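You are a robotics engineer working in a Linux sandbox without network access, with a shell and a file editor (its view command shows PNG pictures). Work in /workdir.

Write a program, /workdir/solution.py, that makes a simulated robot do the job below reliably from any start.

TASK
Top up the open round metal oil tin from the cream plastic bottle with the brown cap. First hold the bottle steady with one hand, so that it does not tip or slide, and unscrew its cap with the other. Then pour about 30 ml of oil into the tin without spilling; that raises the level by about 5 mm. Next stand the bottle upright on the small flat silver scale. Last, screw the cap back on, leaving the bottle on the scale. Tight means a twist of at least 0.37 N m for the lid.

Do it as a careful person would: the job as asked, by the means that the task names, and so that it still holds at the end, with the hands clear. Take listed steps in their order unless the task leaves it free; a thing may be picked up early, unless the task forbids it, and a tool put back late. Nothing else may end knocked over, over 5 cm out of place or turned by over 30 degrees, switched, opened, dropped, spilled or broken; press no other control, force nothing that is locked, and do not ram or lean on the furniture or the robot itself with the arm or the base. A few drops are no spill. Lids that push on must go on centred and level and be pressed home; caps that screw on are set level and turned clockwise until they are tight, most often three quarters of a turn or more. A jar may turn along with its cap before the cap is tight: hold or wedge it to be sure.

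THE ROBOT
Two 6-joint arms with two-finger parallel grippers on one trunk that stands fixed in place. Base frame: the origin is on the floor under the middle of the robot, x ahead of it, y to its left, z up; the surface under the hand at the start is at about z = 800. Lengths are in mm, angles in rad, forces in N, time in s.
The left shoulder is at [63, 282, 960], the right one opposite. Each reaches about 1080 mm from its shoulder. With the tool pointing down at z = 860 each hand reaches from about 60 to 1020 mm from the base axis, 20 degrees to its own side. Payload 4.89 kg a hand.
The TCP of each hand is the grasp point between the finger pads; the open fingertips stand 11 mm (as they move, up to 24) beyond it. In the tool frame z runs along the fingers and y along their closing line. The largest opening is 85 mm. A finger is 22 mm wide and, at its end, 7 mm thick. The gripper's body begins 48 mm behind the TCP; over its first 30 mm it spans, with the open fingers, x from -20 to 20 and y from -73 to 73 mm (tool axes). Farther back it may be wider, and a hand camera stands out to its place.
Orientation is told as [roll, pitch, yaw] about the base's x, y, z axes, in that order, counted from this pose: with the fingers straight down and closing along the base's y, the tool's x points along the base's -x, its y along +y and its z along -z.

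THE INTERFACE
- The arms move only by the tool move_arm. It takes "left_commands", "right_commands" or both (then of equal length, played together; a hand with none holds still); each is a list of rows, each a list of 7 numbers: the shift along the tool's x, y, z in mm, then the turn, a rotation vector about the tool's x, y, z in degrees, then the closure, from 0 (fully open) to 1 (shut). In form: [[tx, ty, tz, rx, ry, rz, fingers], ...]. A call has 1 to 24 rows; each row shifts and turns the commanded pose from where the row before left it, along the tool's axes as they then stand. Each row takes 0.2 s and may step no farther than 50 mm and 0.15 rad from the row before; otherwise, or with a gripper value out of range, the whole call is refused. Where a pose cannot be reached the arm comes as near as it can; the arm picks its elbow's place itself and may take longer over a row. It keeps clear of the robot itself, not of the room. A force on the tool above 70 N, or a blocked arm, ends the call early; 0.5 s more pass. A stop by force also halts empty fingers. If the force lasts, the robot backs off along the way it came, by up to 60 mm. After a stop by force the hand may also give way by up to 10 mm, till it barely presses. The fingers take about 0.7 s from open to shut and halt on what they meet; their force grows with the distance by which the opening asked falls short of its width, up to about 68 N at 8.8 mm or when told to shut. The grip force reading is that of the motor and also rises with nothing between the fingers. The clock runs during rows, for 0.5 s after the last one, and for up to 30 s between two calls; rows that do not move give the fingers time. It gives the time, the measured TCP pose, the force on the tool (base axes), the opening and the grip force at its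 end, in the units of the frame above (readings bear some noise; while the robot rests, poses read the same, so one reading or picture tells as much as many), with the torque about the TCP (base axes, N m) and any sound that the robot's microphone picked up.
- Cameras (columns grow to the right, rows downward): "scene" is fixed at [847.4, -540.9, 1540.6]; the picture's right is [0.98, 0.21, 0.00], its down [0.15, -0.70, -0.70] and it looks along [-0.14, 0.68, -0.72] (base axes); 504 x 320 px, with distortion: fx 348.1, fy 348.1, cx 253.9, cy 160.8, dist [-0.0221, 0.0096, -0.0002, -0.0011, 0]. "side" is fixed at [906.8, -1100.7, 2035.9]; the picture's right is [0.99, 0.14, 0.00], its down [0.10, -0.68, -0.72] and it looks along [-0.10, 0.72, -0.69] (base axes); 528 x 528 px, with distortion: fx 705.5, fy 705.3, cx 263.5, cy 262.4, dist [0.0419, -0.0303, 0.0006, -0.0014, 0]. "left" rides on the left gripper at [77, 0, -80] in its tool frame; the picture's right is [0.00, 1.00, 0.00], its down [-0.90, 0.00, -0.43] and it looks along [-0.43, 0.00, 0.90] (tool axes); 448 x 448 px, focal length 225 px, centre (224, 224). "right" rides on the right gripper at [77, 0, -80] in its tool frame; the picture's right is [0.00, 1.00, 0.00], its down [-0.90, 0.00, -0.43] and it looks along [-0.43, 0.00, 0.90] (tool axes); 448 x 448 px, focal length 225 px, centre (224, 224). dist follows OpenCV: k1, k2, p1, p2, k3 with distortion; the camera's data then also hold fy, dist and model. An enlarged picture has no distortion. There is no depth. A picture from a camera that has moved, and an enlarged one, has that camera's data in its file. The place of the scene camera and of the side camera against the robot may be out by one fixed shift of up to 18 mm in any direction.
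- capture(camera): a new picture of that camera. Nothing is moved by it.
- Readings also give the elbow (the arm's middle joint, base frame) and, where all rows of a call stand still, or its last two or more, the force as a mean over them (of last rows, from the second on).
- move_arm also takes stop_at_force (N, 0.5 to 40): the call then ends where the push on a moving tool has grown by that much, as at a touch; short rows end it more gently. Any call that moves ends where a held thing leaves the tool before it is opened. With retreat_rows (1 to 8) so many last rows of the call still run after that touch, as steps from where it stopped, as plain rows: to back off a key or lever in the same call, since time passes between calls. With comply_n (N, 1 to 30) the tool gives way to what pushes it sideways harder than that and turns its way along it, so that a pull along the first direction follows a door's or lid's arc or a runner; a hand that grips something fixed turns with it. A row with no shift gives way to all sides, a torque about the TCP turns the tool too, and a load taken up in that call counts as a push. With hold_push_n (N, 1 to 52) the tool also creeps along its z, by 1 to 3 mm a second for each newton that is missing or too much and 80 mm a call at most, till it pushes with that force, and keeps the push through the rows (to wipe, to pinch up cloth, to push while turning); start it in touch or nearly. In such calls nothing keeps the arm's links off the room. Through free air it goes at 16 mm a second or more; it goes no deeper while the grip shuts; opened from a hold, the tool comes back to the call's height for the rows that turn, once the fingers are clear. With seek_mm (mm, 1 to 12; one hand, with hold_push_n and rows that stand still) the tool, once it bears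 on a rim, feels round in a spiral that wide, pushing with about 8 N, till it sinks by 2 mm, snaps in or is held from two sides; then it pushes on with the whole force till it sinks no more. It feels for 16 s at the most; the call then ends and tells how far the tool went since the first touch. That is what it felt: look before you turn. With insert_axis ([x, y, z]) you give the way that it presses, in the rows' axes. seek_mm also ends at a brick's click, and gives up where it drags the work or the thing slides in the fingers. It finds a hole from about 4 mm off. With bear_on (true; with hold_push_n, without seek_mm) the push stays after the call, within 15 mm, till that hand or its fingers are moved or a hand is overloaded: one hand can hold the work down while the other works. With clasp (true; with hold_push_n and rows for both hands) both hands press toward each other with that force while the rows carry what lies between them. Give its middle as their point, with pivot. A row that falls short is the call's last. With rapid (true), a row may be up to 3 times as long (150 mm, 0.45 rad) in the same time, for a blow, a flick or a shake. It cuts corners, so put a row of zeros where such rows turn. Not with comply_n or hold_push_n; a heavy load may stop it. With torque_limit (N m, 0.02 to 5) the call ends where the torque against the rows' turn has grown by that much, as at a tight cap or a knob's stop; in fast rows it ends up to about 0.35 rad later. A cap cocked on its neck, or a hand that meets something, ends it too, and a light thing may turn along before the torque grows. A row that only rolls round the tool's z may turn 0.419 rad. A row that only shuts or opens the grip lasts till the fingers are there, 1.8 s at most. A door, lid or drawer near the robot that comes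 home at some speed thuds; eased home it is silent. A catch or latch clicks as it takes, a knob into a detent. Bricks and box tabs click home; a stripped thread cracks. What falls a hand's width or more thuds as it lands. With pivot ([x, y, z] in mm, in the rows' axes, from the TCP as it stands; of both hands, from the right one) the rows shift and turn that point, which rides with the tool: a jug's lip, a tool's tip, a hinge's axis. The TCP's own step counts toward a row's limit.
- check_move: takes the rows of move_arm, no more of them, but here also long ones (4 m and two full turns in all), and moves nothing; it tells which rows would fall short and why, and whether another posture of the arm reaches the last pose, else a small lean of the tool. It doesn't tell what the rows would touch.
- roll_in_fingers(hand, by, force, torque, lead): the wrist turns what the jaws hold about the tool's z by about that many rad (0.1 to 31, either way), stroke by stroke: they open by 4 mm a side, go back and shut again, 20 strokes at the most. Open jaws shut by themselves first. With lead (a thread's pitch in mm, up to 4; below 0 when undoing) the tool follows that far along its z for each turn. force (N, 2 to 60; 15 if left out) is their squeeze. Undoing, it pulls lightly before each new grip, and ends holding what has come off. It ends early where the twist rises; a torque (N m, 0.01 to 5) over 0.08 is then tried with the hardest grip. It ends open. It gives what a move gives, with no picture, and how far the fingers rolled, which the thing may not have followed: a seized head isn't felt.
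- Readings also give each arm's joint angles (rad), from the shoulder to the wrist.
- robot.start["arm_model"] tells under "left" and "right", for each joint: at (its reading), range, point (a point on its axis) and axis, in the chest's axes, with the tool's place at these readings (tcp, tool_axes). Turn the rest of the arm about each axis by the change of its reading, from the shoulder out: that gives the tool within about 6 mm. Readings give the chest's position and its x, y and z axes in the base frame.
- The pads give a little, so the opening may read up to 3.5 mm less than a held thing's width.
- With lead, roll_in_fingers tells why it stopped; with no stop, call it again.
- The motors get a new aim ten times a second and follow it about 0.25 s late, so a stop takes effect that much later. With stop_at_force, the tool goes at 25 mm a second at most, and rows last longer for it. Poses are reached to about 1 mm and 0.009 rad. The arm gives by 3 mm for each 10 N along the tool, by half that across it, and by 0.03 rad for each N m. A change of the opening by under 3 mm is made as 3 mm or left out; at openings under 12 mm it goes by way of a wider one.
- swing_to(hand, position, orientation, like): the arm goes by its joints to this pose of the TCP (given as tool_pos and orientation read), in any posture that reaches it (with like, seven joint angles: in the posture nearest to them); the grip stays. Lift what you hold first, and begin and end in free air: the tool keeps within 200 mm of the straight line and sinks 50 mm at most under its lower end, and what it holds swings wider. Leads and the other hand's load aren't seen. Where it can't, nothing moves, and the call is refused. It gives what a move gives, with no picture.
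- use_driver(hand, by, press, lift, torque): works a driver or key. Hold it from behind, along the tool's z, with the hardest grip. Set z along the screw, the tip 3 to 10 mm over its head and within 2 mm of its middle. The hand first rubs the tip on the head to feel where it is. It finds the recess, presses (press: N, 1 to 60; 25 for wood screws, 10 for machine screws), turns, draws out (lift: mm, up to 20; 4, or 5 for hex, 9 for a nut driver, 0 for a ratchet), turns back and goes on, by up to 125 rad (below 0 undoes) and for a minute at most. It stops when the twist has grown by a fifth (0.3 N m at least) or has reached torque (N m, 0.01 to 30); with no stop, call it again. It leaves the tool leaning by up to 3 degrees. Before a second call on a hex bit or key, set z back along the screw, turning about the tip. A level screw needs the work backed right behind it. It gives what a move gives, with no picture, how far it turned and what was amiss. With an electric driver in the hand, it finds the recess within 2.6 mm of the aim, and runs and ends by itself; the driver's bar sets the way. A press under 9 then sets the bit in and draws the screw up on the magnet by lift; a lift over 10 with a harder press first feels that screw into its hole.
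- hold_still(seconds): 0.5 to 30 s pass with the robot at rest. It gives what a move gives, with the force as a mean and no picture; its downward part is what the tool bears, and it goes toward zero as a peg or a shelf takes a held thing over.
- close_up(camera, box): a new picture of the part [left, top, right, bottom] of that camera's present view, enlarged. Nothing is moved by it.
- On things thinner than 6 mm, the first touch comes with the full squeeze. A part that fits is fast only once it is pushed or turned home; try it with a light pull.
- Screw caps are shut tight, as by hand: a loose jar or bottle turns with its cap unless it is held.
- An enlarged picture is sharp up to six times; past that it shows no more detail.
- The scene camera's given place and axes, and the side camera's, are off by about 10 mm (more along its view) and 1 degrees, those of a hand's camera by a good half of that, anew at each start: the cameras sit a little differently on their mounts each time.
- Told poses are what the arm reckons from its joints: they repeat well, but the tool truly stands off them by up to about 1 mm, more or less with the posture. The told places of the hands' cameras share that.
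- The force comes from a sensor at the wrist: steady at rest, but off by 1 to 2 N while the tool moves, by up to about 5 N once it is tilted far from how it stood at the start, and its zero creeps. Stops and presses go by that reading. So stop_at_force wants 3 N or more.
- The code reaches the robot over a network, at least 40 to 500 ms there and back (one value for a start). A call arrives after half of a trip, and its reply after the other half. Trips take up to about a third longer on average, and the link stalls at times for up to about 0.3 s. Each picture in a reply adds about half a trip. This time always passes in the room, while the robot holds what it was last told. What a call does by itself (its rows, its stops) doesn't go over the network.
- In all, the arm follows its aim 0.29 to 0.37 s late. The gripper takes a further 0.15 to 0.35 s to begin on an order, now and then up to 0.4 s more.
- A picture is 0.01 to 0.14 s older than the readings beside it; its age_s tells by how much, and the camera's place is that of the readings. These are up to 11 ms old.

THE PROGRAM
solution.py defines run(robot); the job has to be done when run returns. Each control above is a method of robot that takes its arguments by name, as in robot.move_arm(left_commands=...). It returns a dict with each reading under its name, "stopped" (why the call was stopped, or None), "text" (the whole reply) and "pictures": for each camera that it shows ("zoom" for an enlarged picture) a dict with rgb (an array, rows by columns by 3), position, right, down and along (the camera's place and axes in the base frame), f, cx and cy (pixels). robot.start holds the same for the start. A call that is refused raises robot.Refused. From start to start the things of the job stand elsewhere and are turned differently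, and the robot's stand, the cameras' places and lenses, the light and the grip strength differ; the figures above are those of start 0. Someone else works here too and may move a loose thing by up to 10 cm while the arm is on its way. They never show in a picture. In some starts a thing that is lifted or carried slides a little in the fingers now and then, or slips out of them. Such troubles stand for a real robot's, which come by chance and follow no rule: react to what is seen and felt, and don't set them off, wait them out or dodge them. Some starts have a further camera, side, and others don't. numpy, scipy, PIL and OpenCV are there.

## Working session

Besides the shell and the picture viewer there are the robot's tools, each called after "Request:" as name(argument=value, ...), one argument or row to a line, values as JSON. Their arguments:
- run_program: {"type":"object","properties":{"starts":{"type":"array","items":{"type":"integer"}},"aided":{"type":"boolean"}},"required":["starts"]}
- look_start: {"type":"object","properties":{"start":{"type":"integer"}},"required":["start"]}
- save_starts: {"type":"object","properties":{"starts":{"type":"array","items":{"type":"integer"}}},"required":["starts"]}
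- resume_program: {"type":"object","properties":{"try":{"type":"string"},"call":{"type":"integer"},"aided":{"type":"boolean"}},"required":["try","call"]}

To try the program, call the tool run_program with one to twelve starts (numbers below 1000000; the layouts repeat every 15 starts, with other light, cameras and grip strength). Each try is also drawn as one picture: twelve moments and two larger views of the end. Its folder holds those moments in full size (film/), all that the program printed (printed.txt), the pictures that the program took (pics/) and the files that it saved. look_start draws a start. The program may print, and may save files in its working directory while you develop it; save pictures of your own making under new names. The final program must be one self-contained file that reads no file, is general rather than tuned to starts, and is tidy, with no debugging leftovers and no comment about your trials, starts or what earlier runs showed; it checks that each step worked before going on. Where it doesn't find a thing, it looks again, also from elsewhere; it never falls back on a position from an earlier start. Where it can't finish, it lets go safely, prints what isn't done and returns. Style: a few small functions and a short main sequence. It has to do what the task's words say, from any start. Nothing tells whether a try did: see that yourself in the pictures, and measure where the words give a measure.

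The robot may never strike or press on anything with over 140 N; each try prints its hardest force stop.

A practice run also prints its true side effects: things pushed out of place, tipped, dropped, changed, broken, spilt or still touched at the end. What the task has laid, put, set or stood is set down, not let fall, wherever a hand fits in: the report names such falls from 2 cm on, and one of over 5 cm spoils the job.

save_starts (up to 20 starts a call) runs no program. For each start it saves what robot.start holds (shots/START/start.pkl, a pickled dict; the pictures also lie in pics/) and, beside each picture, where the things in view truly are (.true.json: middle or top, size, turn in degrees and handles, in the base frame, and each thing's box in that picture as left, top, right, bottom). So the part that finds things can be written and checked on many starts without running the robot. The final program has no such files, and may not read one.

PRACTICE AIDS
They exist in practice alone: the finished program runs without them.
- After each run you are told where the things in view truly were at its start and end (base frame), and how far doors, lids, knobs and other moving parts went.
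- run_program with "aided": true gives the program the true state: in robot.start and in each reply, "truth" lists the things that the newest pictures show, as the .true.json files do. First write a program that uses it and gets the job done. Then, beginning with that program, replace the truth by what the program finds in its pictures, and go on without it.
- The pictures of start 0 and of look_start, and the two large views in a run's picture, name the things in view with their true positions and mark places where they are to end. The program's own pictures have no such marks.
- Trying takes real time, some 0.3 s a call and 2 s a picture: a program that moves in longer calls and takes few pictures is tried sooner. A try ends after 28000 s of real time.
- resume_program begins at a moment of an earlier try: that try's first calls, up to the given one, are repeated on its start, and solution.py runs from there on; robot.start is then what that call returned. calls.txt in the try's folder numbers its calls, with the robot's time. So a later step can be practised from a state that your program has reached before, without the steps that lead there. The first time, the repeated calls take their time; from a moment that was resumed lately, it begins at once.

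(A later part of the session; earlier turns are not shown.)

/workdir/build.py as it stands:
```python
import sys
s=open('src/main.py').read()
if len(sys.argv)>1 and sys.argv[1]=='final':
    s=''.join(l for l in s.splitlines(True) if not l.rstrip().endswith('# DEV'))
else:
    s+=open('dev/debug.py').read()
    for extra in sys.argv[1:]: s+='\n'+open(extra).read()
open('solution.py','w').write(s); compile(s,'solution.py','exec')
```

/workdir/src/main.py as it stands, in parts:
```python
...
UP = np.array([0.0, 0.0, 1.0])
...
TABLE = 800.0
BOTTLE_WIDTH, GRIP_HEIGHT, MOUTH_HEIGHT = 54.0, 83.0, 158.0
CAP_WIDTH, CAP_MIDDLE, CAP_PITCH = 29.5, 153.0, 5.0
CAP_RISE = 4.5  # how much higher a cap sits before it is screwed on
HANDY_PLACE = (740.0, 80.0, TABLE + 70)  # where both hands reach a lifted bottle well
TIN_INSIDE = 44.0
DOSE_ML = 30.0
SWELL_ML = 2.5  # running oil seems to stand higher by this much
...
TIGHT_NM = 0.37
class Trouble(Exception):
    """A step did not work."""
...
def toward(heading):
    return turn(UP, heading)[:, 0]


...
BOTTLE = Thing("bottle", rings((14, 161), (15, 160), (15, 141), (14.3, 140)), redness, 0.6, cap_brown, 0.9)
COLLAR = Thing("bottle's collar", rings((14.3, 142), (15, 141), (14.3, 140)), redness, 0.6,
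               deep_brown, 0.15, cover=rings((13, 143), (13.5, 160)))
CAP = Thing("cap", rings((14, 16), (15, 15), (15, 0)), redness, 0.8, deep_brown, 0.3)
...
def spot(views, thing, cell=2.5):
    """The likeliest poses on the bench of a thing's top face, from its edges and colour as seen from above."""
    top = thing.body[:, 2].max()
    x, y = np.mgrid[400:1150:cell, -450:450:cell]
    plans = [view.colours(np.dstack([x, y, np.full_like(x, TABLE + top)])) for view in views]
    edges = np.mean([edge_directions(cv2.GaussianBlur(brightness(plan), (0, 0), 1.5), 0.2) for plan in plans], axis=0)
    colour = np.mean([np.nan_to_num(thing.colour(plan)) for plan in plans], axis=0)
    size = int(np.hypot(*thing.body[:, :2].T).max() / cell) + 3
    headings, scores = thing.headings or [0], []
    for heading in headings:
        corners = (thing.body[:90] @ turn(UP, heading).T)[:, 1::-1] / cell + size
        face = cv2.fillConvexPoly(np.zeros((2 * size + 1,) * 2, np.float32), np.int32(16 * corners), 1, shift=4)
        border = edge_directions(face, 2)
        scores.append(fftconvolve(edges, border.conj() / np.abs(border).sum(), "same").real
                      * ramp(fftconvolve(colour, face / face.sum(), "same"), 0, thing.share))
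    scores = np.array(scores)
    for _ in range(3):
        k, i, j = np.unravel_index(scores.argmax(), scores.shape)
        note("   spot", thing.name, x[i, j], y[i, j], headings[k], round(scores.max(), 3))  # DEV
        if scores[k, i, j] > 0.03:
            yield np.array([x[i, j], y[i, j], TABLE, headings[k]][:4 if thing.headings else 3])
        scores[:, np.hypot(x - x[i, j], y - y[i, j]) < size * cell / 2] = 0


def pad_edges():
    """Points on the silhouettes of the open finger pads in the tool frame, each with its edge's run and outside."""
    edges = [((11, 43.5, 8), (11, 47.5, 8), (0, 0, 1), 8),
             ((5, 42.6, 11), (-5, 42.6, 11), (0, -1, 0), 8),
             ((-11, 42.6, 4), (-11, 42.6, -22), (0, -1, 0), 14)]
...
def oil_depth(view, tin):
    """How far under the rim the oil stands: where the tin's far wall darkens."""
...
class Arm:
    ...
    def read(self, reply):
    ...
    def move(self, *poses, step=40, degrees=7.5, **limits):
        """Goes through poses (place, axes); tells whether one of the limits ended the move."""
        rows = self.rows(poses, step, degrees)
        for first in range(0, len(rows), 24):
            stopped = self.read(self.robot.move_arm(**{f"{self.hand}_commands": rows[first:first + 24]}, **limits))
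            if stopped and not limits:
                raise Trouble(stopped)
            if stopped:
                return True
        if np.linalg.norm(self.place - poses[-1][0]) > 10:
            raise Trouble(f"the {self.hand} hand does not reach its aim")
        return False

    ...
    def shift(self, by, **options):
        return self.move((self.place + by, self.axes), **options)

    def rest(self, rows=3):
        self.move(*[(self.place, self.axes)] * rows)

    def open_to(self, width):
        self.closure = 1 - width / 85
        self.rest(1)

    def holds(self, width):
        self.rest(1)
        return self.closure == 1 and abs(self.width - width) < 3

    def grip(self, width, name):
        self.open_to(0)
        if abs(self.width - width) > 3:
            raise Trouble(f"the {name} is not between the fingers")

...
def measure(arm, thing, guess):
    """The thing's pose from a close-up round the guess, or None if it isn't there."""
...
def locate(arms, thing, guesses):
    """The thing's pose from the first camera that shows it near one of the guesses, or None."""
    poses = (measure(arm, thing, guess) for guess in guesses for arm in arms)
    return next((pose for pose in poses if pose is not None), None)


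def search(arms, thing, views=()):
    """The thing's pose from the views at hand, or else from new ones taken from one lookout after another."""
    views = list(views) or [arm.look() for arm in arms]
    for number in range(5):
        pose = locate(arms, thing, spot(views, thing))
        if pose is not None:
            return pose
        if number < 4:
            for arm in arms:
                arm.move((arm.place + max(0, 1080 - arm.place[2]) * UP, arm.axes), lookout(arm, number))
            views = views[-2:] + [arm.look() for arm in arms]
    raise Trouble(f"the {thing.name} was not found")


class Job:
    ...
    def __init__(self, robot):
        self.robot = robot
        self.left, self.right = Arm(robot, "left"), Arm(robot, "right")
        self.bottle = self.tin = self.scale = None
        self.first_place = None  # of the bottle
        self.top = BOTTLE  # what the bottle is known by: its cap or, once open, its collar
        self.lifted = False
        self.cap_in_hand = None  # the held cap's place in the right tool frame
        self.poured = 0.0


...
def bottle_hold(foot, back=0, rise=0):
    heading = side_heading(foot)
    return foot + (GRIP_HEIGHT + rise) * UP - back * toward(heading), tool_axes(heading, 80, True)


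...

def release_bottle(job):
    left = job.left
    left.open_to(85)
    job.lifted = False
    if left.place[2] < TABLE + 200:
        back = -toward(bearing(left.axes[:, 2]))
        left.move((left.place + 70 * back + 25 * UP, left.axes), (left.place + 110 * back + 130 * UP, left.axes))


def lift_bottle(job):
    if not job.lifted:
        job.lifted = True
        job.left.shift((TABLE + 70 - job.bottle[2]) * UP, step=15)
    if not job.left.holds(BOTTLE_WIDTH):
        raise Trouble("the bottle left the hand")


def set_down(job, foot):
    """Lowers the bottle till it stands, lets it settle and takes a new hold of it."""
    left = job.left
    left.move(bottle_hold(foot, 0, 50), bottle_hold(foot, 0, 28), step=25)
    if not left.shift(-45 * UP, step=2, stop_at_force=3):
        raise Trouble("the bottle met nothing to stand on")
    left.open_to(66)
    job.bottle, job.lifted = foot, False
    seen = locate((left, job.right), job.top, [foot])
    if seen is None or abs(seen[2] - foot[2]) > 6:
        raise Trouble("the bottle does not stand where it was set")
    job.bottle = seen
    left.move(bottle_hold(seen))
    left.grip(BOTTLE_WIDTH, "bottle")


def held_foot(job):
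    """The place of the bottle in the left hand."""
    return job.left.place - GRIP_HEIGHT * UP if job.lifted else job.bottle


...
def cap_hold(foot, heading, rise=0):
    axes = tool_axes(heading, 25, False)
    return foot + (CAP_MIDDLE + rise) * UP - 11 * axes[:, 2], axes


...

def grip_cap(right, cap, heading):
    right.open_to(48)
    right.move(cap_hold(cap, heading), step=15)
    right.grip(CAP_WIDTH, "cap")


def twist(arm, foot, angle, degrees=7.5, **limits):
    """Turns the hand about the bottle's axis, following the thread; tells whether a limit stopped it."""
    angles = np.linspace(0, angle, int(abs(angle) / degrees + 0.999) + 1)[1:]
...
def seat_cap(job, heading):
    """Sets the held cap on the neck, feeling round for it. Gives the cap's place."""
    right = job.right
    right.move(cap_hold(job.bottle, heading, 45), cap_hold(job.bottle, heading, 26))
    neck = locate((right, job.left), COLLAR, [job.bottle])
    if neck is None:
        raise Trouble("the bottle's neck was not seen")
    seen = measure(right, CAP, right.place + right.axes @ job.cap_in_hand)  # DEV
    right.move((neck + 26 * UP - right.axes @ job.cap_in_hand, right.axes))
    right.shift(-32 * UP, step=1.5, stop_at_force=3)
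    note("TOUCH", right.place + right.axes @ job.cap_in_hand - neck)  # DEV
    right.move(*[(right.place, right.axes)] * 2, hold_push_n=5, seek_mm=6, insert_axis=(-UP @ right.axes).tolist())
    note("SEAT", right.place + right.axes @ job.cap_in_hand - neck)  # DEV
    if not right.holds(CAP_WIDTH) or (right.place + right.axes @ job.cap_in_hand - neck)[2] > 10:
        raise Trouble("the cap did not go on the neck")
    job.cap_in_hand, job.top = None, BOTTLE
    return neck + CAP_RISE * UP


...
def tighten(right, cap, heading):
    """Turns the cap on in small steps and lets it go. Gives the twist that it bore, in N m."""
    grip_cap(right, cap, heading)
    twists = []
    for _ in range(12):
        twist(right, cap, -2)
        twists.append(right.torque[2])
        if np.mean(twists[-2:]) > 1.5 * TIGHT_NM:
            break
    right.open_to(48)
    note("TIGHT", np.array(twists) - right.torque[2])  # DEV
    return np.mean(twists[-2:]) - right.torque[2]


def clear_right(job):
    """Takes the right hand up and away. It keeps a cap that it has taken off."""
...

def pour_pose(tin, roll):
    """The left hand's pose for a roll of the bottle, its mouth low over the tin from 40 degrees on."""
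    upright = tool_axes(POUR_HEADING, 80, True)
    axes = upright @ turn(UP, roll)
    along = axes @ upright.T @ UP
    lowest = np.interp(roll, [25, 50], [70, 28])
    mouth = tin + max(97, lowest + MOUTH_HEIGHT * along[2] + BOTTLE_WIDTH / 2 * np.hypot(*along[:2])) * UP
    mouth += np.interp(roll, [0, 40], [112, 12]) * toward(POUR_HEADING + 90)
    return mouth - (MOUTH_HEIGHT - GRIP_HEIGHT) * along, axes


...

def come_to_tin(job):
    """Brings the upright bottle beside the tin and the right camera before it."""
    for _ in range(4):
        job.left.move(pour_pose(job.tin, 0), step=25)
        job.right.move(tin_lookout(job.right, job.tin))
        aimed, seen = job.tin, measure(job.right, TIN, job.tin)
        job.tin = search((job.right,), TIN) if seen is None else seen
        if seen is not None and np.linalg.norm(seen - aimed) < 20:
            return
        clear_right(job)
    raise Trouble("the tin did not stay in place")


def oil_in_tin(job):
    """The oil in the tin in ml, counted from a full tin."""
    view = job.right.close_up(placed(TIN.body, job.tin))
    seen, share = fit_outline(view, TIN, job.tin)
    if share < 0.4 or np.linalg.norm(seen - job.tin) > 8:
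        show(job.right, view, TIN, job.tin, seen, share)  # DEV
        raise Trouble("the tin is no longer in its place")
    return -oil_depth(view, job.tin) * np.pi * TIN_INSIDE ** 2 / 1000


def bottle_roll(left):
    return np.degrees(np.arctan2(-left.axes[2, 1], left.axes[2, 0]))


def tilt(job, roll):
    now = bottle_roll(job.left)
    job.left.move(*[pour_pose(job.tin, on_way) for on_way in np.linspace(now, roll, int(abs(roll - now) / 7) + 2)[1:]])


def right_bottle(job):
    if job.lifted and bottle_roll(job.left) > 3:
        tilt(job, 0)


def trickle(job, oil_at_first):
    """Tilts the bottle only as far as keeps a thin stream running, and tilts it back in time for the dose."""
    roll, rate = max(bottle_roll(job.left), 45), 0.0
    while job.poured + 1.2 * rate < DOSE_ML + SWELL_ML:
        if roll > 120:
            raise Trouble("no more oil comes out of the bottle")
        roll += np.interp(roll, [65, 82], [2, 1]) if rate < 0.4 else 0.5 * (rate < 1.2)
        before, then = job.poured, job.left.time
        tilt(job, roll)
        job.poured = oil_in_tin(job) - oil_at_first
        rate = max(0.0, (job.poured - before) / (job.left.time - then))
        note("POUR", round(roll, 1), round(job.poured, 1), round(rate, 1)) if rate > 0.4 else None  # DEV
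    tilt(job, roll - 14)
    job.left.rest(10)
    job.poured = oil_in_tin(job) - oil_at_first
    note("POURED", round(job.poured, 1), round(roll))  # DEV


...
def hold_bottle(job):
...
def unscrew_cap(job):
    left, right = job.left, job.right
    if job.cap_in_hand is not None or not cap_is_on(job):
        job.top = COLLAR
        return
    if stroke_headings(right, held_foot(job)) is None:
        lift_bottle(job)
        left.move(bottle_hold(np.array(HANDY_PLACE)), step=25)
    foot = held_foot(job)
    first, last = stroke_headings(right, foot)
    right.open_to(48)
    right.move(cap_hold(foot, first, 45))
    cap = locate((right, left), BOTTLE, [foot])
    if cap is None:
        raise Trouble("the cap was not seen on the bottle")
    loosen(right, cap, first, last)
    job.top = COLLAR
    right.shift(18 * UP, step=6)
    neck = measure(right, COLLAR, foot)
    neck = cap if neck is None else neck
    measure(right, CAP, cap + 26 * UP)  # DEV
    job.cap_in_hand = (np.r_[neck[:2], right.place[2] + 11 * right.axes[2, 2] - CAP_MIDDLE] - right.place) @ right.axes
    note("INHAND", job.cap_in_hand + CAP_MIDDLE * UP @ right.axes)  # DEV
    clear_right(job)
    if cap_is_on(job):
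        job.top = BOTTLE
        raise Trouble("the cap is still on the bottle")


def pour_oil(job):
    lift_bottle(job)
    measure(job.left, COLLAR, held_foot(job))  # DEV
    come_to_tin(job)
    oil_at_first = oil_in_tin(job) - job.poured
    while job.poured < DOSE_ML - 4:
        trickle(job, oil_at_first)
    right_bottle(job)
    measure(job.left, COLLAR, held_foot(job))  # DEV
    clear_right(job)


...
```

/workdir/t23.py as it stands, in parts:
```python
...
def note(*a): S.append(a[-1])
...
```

```bash
cd /workdir && cp src/main.py src/main_v3.py && python - <<'E'
s=open('src/main.py').read()
def rep(a,b,n=1):
    global s
    assert s.count(a)==n,(a,s.count(a))
    s=s.replace(a,b)
rep('''CAP_WIDTH, CAP_MIDDLE''','''CARRY_HEIGHT = 70.0
CAP_WIDTH, CAP_MIDDLE''')
rep("(740.0, 80.0, TABLE + 70)","(740.0, 80.0, TABLE + CARRY_HEIGHT)")
rep('''               deep_brown, 0.15, cover=''','''               redness, 0.08, cover=''')
rep('''            if stopped and not limits:
''','''            if stopped and (not limits or "left the tool" in stopped):
''')
rep('''def search(arms, thing, views=()):''','''def around(place):
    """The place and others in two rings about it."""
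    return [place + radius * toward(heading) for radius, step in ((0, 360), (22, 60), (44, 30)) for heading in range(0, 360, step)]


def search(arms, thing, views=()):''')
rep('''        self.cap_in_hand = None  # the held cap's place in the right tool frame
        self.poured = 0.0
''','''        self.slid = np.zeros(3)  # how far the bottle's neck has slid, in the left tool frame
        self.cap_in_hand = None  # the held cap's place in the right tool frame
        self.oil_at_first = None
''')
rep('''    if not job.lifted:
        job.lifted = True
        job.left.shift((TABLE + 70 - job.bottle[2]) * UP, step=15)
    if not job.left.holds(BOTTLE_WIDTH):
''','''    job.lifted = True
    job.left.shift((TABLE + CARRY_HEIGHT - held_foot(job)[2]) * UP, step=12)
    if not job.left.holds(BOTTLE_WIDTH):
''')
rep('''    left.move(bottle_hold(foot, 0, 50), bottle_hold(foot, 0, 28), step=25)
    if not left.shift(-45 * UP, step=2, stop_at_force=3):''','''    left.move(bottle_hold(foot, 0, TABLE + CARRY_HEIGHT - foot[2]), step=25)
    if not left.move(bottle_hold(foot, 0, -15), step=2, stop_at_force=3):''')
rep('''    job.bottle, job.lifted = foot, False
    seen = locate((left, job.right), job.top, [foot])''','''    job.bottle, job.lifted, job.slid = foot, False, np.zeros(3)
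    seen = locate((left, job.right), job.top, around(foot)[:7])''')
rep('''    job.lifted = False
    if left.place[2]''','''    job.lifted, job.slid = False, np.zeros(3)
    if left.place[2]''')
rep('''    return job.left.place - GRIP_HEIGHT * UP if job.lifted else job.bottle
''','''    return job.left.place + job.left.axes @ job.slid - GRIP_HEIGHT * UP if job.lifted else job.bottle


def follow_slide(job):
    """Sees how the lifted bottle sits in the fingers. If it has slid too far, takes a new hold of it."""
    left = job.left
    seen = locate((left,), job.top, [held_foot(job) - down * UP for down in (0, 10, 20)])
    if seen is not None:
        job.slid = (seen + GRIP_HEIGHT * UP - left.place) @ left.axes
    note("SLID", job.slid, seen is not None)  # DEV
    if seen is None or np.linalg.norm(job.slid) > 22:
        set_down(job, job.bottle)
        raise Trouble("the bottle slid in the fingers")
''')
rep('''    seen = measure(right, CAP, right.place + right.axes @ job.cap_in_hand)  # DEV
    right.move((neck + 26 * UP - right.axes @ job.cap_in_hand, right.axes))
    right.shift(-32 * UP, step=1.5, stop_at_force=3)
    note("TOUCH", right.place + right.axes @ job.cap_in_hand - neck)  # DEV
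    right.move(*[(right.place, right.axes)] * 2, hold_push_n=5, seek_mm=6, insert_axis=(-UP @ right.axes).tolist())
    note("SEAT", right.place + right.axes @ job.cap_in_hand - neck)  # DEV
    if not right.holds(CAP_WIDTH) or (right.place + right.axes @ job.cap_in_hand - neck)[2] > 10:
        raise Trouble("the cap did not go on the neck")
    job.cap_in_hand, job.top = None, BOTTLE
    return neck + CAP_RISE * UP
''','''    home = neck - right.axes @ job.cap_in_hand
    for aside in (0, -6, 6):
        right.move((home + aside * toward(heading) + 26 * UP, right.axes))
        right.shift(-32 * UP, step=1.5, stop_at_force=3)
        note("TOUCH", right.place - home)  # DEV
        right.move(*[(right.place, right.axes)] * 2, hold_push_n=5, seek_mm=6, insert_axis=(-UP @ right.axes).tolist())
        note("SEAT", right.place - home)  # DEV
        if right.holds(CAP_WIDTH) and right.place[2] < home[2] + 10:
            job.cap_in_hand, job.top = None, BOTTLE
            return neck + CAP_RISE * UP
    raise Trouble("the cap did not go on the neck")
''')
rep('''def grip_cap(right, cap, heading):
    right.open_to(48)
    right.move(cap_hold(cap, heading), step=15)
    right.grip(CAP_WIDTH, "cap")
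''','''def grip_cap(right, cap, heading):
    """Takes a new hold of the cap. Gives the twist that the hand read while it was still free."""
    right.open_to(48)
    right.move(cap_hold(cap, heading), step=15)
    free = right.torque[2]
    right.grip(CAP_WIDTH, "cap")
    return free
''')
rep('''    grip_cap(right, cap, heading)
    twists = []
''','''    free, twists = grip_cap(right, cap, heading), []
''')
rep('''np.mean(twists[-2:]) > 1.5 * TIGHT_NM''','''np.mean(twists[-2:]) - free > 1.5 * TIGHT_NM''')
rep('''note("TIGHT", np.array(twists) - right.torque[2])''','''note("TIGHT", np.array(twists) - right.torque[2], round(free - right.torque[2], 2))''')
rep('''def pour_pose(tin, roll):''','''def pour_pose(job, roll):''')
rep('''    mouth = tin + max(''','''    mouth = job.tin + max(''')
rep('''np.interp(roll, [25, 50], [70, 28])''','''np.interp(roll, [25, 50], [CARRY_HEIGHT, 28])''')
rep('''    return mouth - (MOUTH_HEIGHT - GRIP_HEIGHT) * along, axes''','''    return mouth - (MOUTH_HEIGHT - GRIP_HEIGHT) * along - axes @ job.slid, axes''')
rep("pour_pose(job.tin, ","pour_pose(job, ",2)
rep('''def trickle(job, oil_at_first):
    """Tilts the bottle only as far as keeps a thin stream running, and tilts it back in time for the dose."""
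    roll, rate = max(bottle_roll(job.left), 45), 0.0
    while job.poured + 1.2 * rate < DOSE_ML + SWELL_ML:''','''def trickle(job, poured):
    """Tilts the bottle only as far as keeps a thin stream running, and tilts it back in time for the dose."""
    roll, rate = max(bottle_roll(job.left), 45), 0.0
    while poured + 1.2 * rate < DOSE_ML + SWELL_ML:''')
rep('''        before, then = job.poured, job.left.time
        tilt(job, roll)
        job.poured = oil_in_tin(job) - oil_at_first
        rate = max(0.0, (job.poured - before) / (job.left.time - then))
        note("POUR", round(roll, 1), round(job.poured, 1), round(rate, 1)) if rate > 0.4 else None  # DEV
    tilt(job, roll - 14)
    job.left.rest(10)
    job.poured = oil_in_tin(job) - oil_at_first
    note("POURED", round(job.poured, 1), round(roll))  # DEV
''','''        before, then = poured, job.left.time
        tilt(job, roll)
        poured = oil_poured(job)
        rate = max(0.0, (poured - before) / (job.left.time - then))
        note("POUR", round(roll, 1), round(poured, 1), round(rate, 1)) if rate > 0.4 else None  # DEV
    tilt(job, roll - 14)
    job.left.rest(10)
''')
rep('''def oil_in_tin(job):
    """The oil in the tin in ml, counted from a full tin."""''','''def oil_poured(job):
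    """How many ml the tin has gained since this was first asked."""''')
rep('''    return -oil_depth(view, job.tin) * np.pi * TIN_INSIDE ** 2 / 1000
''','''    depth = oil_depth(view, job.tin)
    job.first_depth = job.first_depth or depth
    return (job.first_depth - depth) * np.pi * TIN_INSIDE ** 2 / 1000
''')
rep("        self.oil_at_first = None\n","        self.first_depth = None  # of the oil under the tin's rim\n")
rep('''    measure(job.left, COLLAR, held_foot(job))  # DEV
    come_to_tin(job)
    oil_at_first = oil_in_tin(job) - job.poured
    while job.poured < DOSE_ML - 4:
        trickle(job, oil_at_first)
    right_bottle(job)
    measure(job.left, COLLAR, held_foot(job))  # DEV
''','''    come_to_tin(job)
    follow_slide(job)
    while (poured := oil_poured(job)) < DOSE_ML - 4:
        trickle(job, poured)
    note("POURED", round(poured, 1), round(bottle_roll(job.left)) + 14)  # DEV
    right_bottle(job)
    note("SLID2", [(seen - held_foot(job)) @ job.left.axes for seen in [measure(job.left, COLLAR, held_foot(job))] if seen is not None])  # DEV
''')
rep('''            release_bottle(job)
            job.bottle = search((job.left, job.right), job.top)
''','''            last = np.r_[held_foot(job)[:2], TABLE + 9]
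            release_bottle(job)
            seen = locate((job.left,), job.top, around(last)) if job.top is COLLAR else None
            job.bottle = search((job.left, job.right), job.top) if seen is None else seen
''')
rep('''    measure(right, CAP, cap + 26 * UP)  # DEV
''','')
rep('''    neck = measure(right, COLLAR, foot)
    neck = cap if neck is None else neck
    job.cap_in_hand = (np.r_[neck[:2], right.place[2] + 11 * right.axes[2, 2] - CAP_MIDDLE] - right.place) @ right.axes
''','''    neck = measure(right, COLLAR, foot)
    neck = cap if neck is None else neck
    job.cap_in_hand = (np.r_[neck[:2], right.place[2] + 11 * right.axes[2, 2] - CAP_MIDDLE] - right.place) @ right.axes * [1, 0, 1]
''')
rep('''    for _ in range(3):
        try:
            note("==", step.__name__)  # DEV
            return step(job)
        except Trouble as trouble:
            note("AGAIN", trouble)  # DEV
            print(f"Trying {step.__name__} again: {trouble}.")
            right_bottle(job)
            clear_right(job)
            hold_bottle(job)
    return step(job)
''','''    for attempt in range(5):
        try:
            if attempt:
                right_bottle(job)
                clear_right(job)
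                hold_bottle(job)
            note("==", step.__name__)  # DEV
            return step(job)
        except Trouble as trouble:
            note("AGAIN", trouble)  # DEV
            print(f"In {step.__name__}: {trouble}.")
    raise Trouble(f"{step.__name__} did not work")
''')
open('src/main.py','w').write(s)
E
python build.py; grep -n "left.move(bottle_hold(foot" src/main.py; python -V
```

```text
461:    left.move(bottle_hold(foot, 0, TABLE + CARRY_HEIGHT - foot[2]), step=25)
462:    if not left.move(bottle_hold(foot, 0, -15), step=2, stop_at_force=3):
774:    left.move(bottle_hold(foot, 0, 50), step=25)
777:        left.move(bottle_hold(foot, 200, 50), step=25)
Python 3.13.15
```

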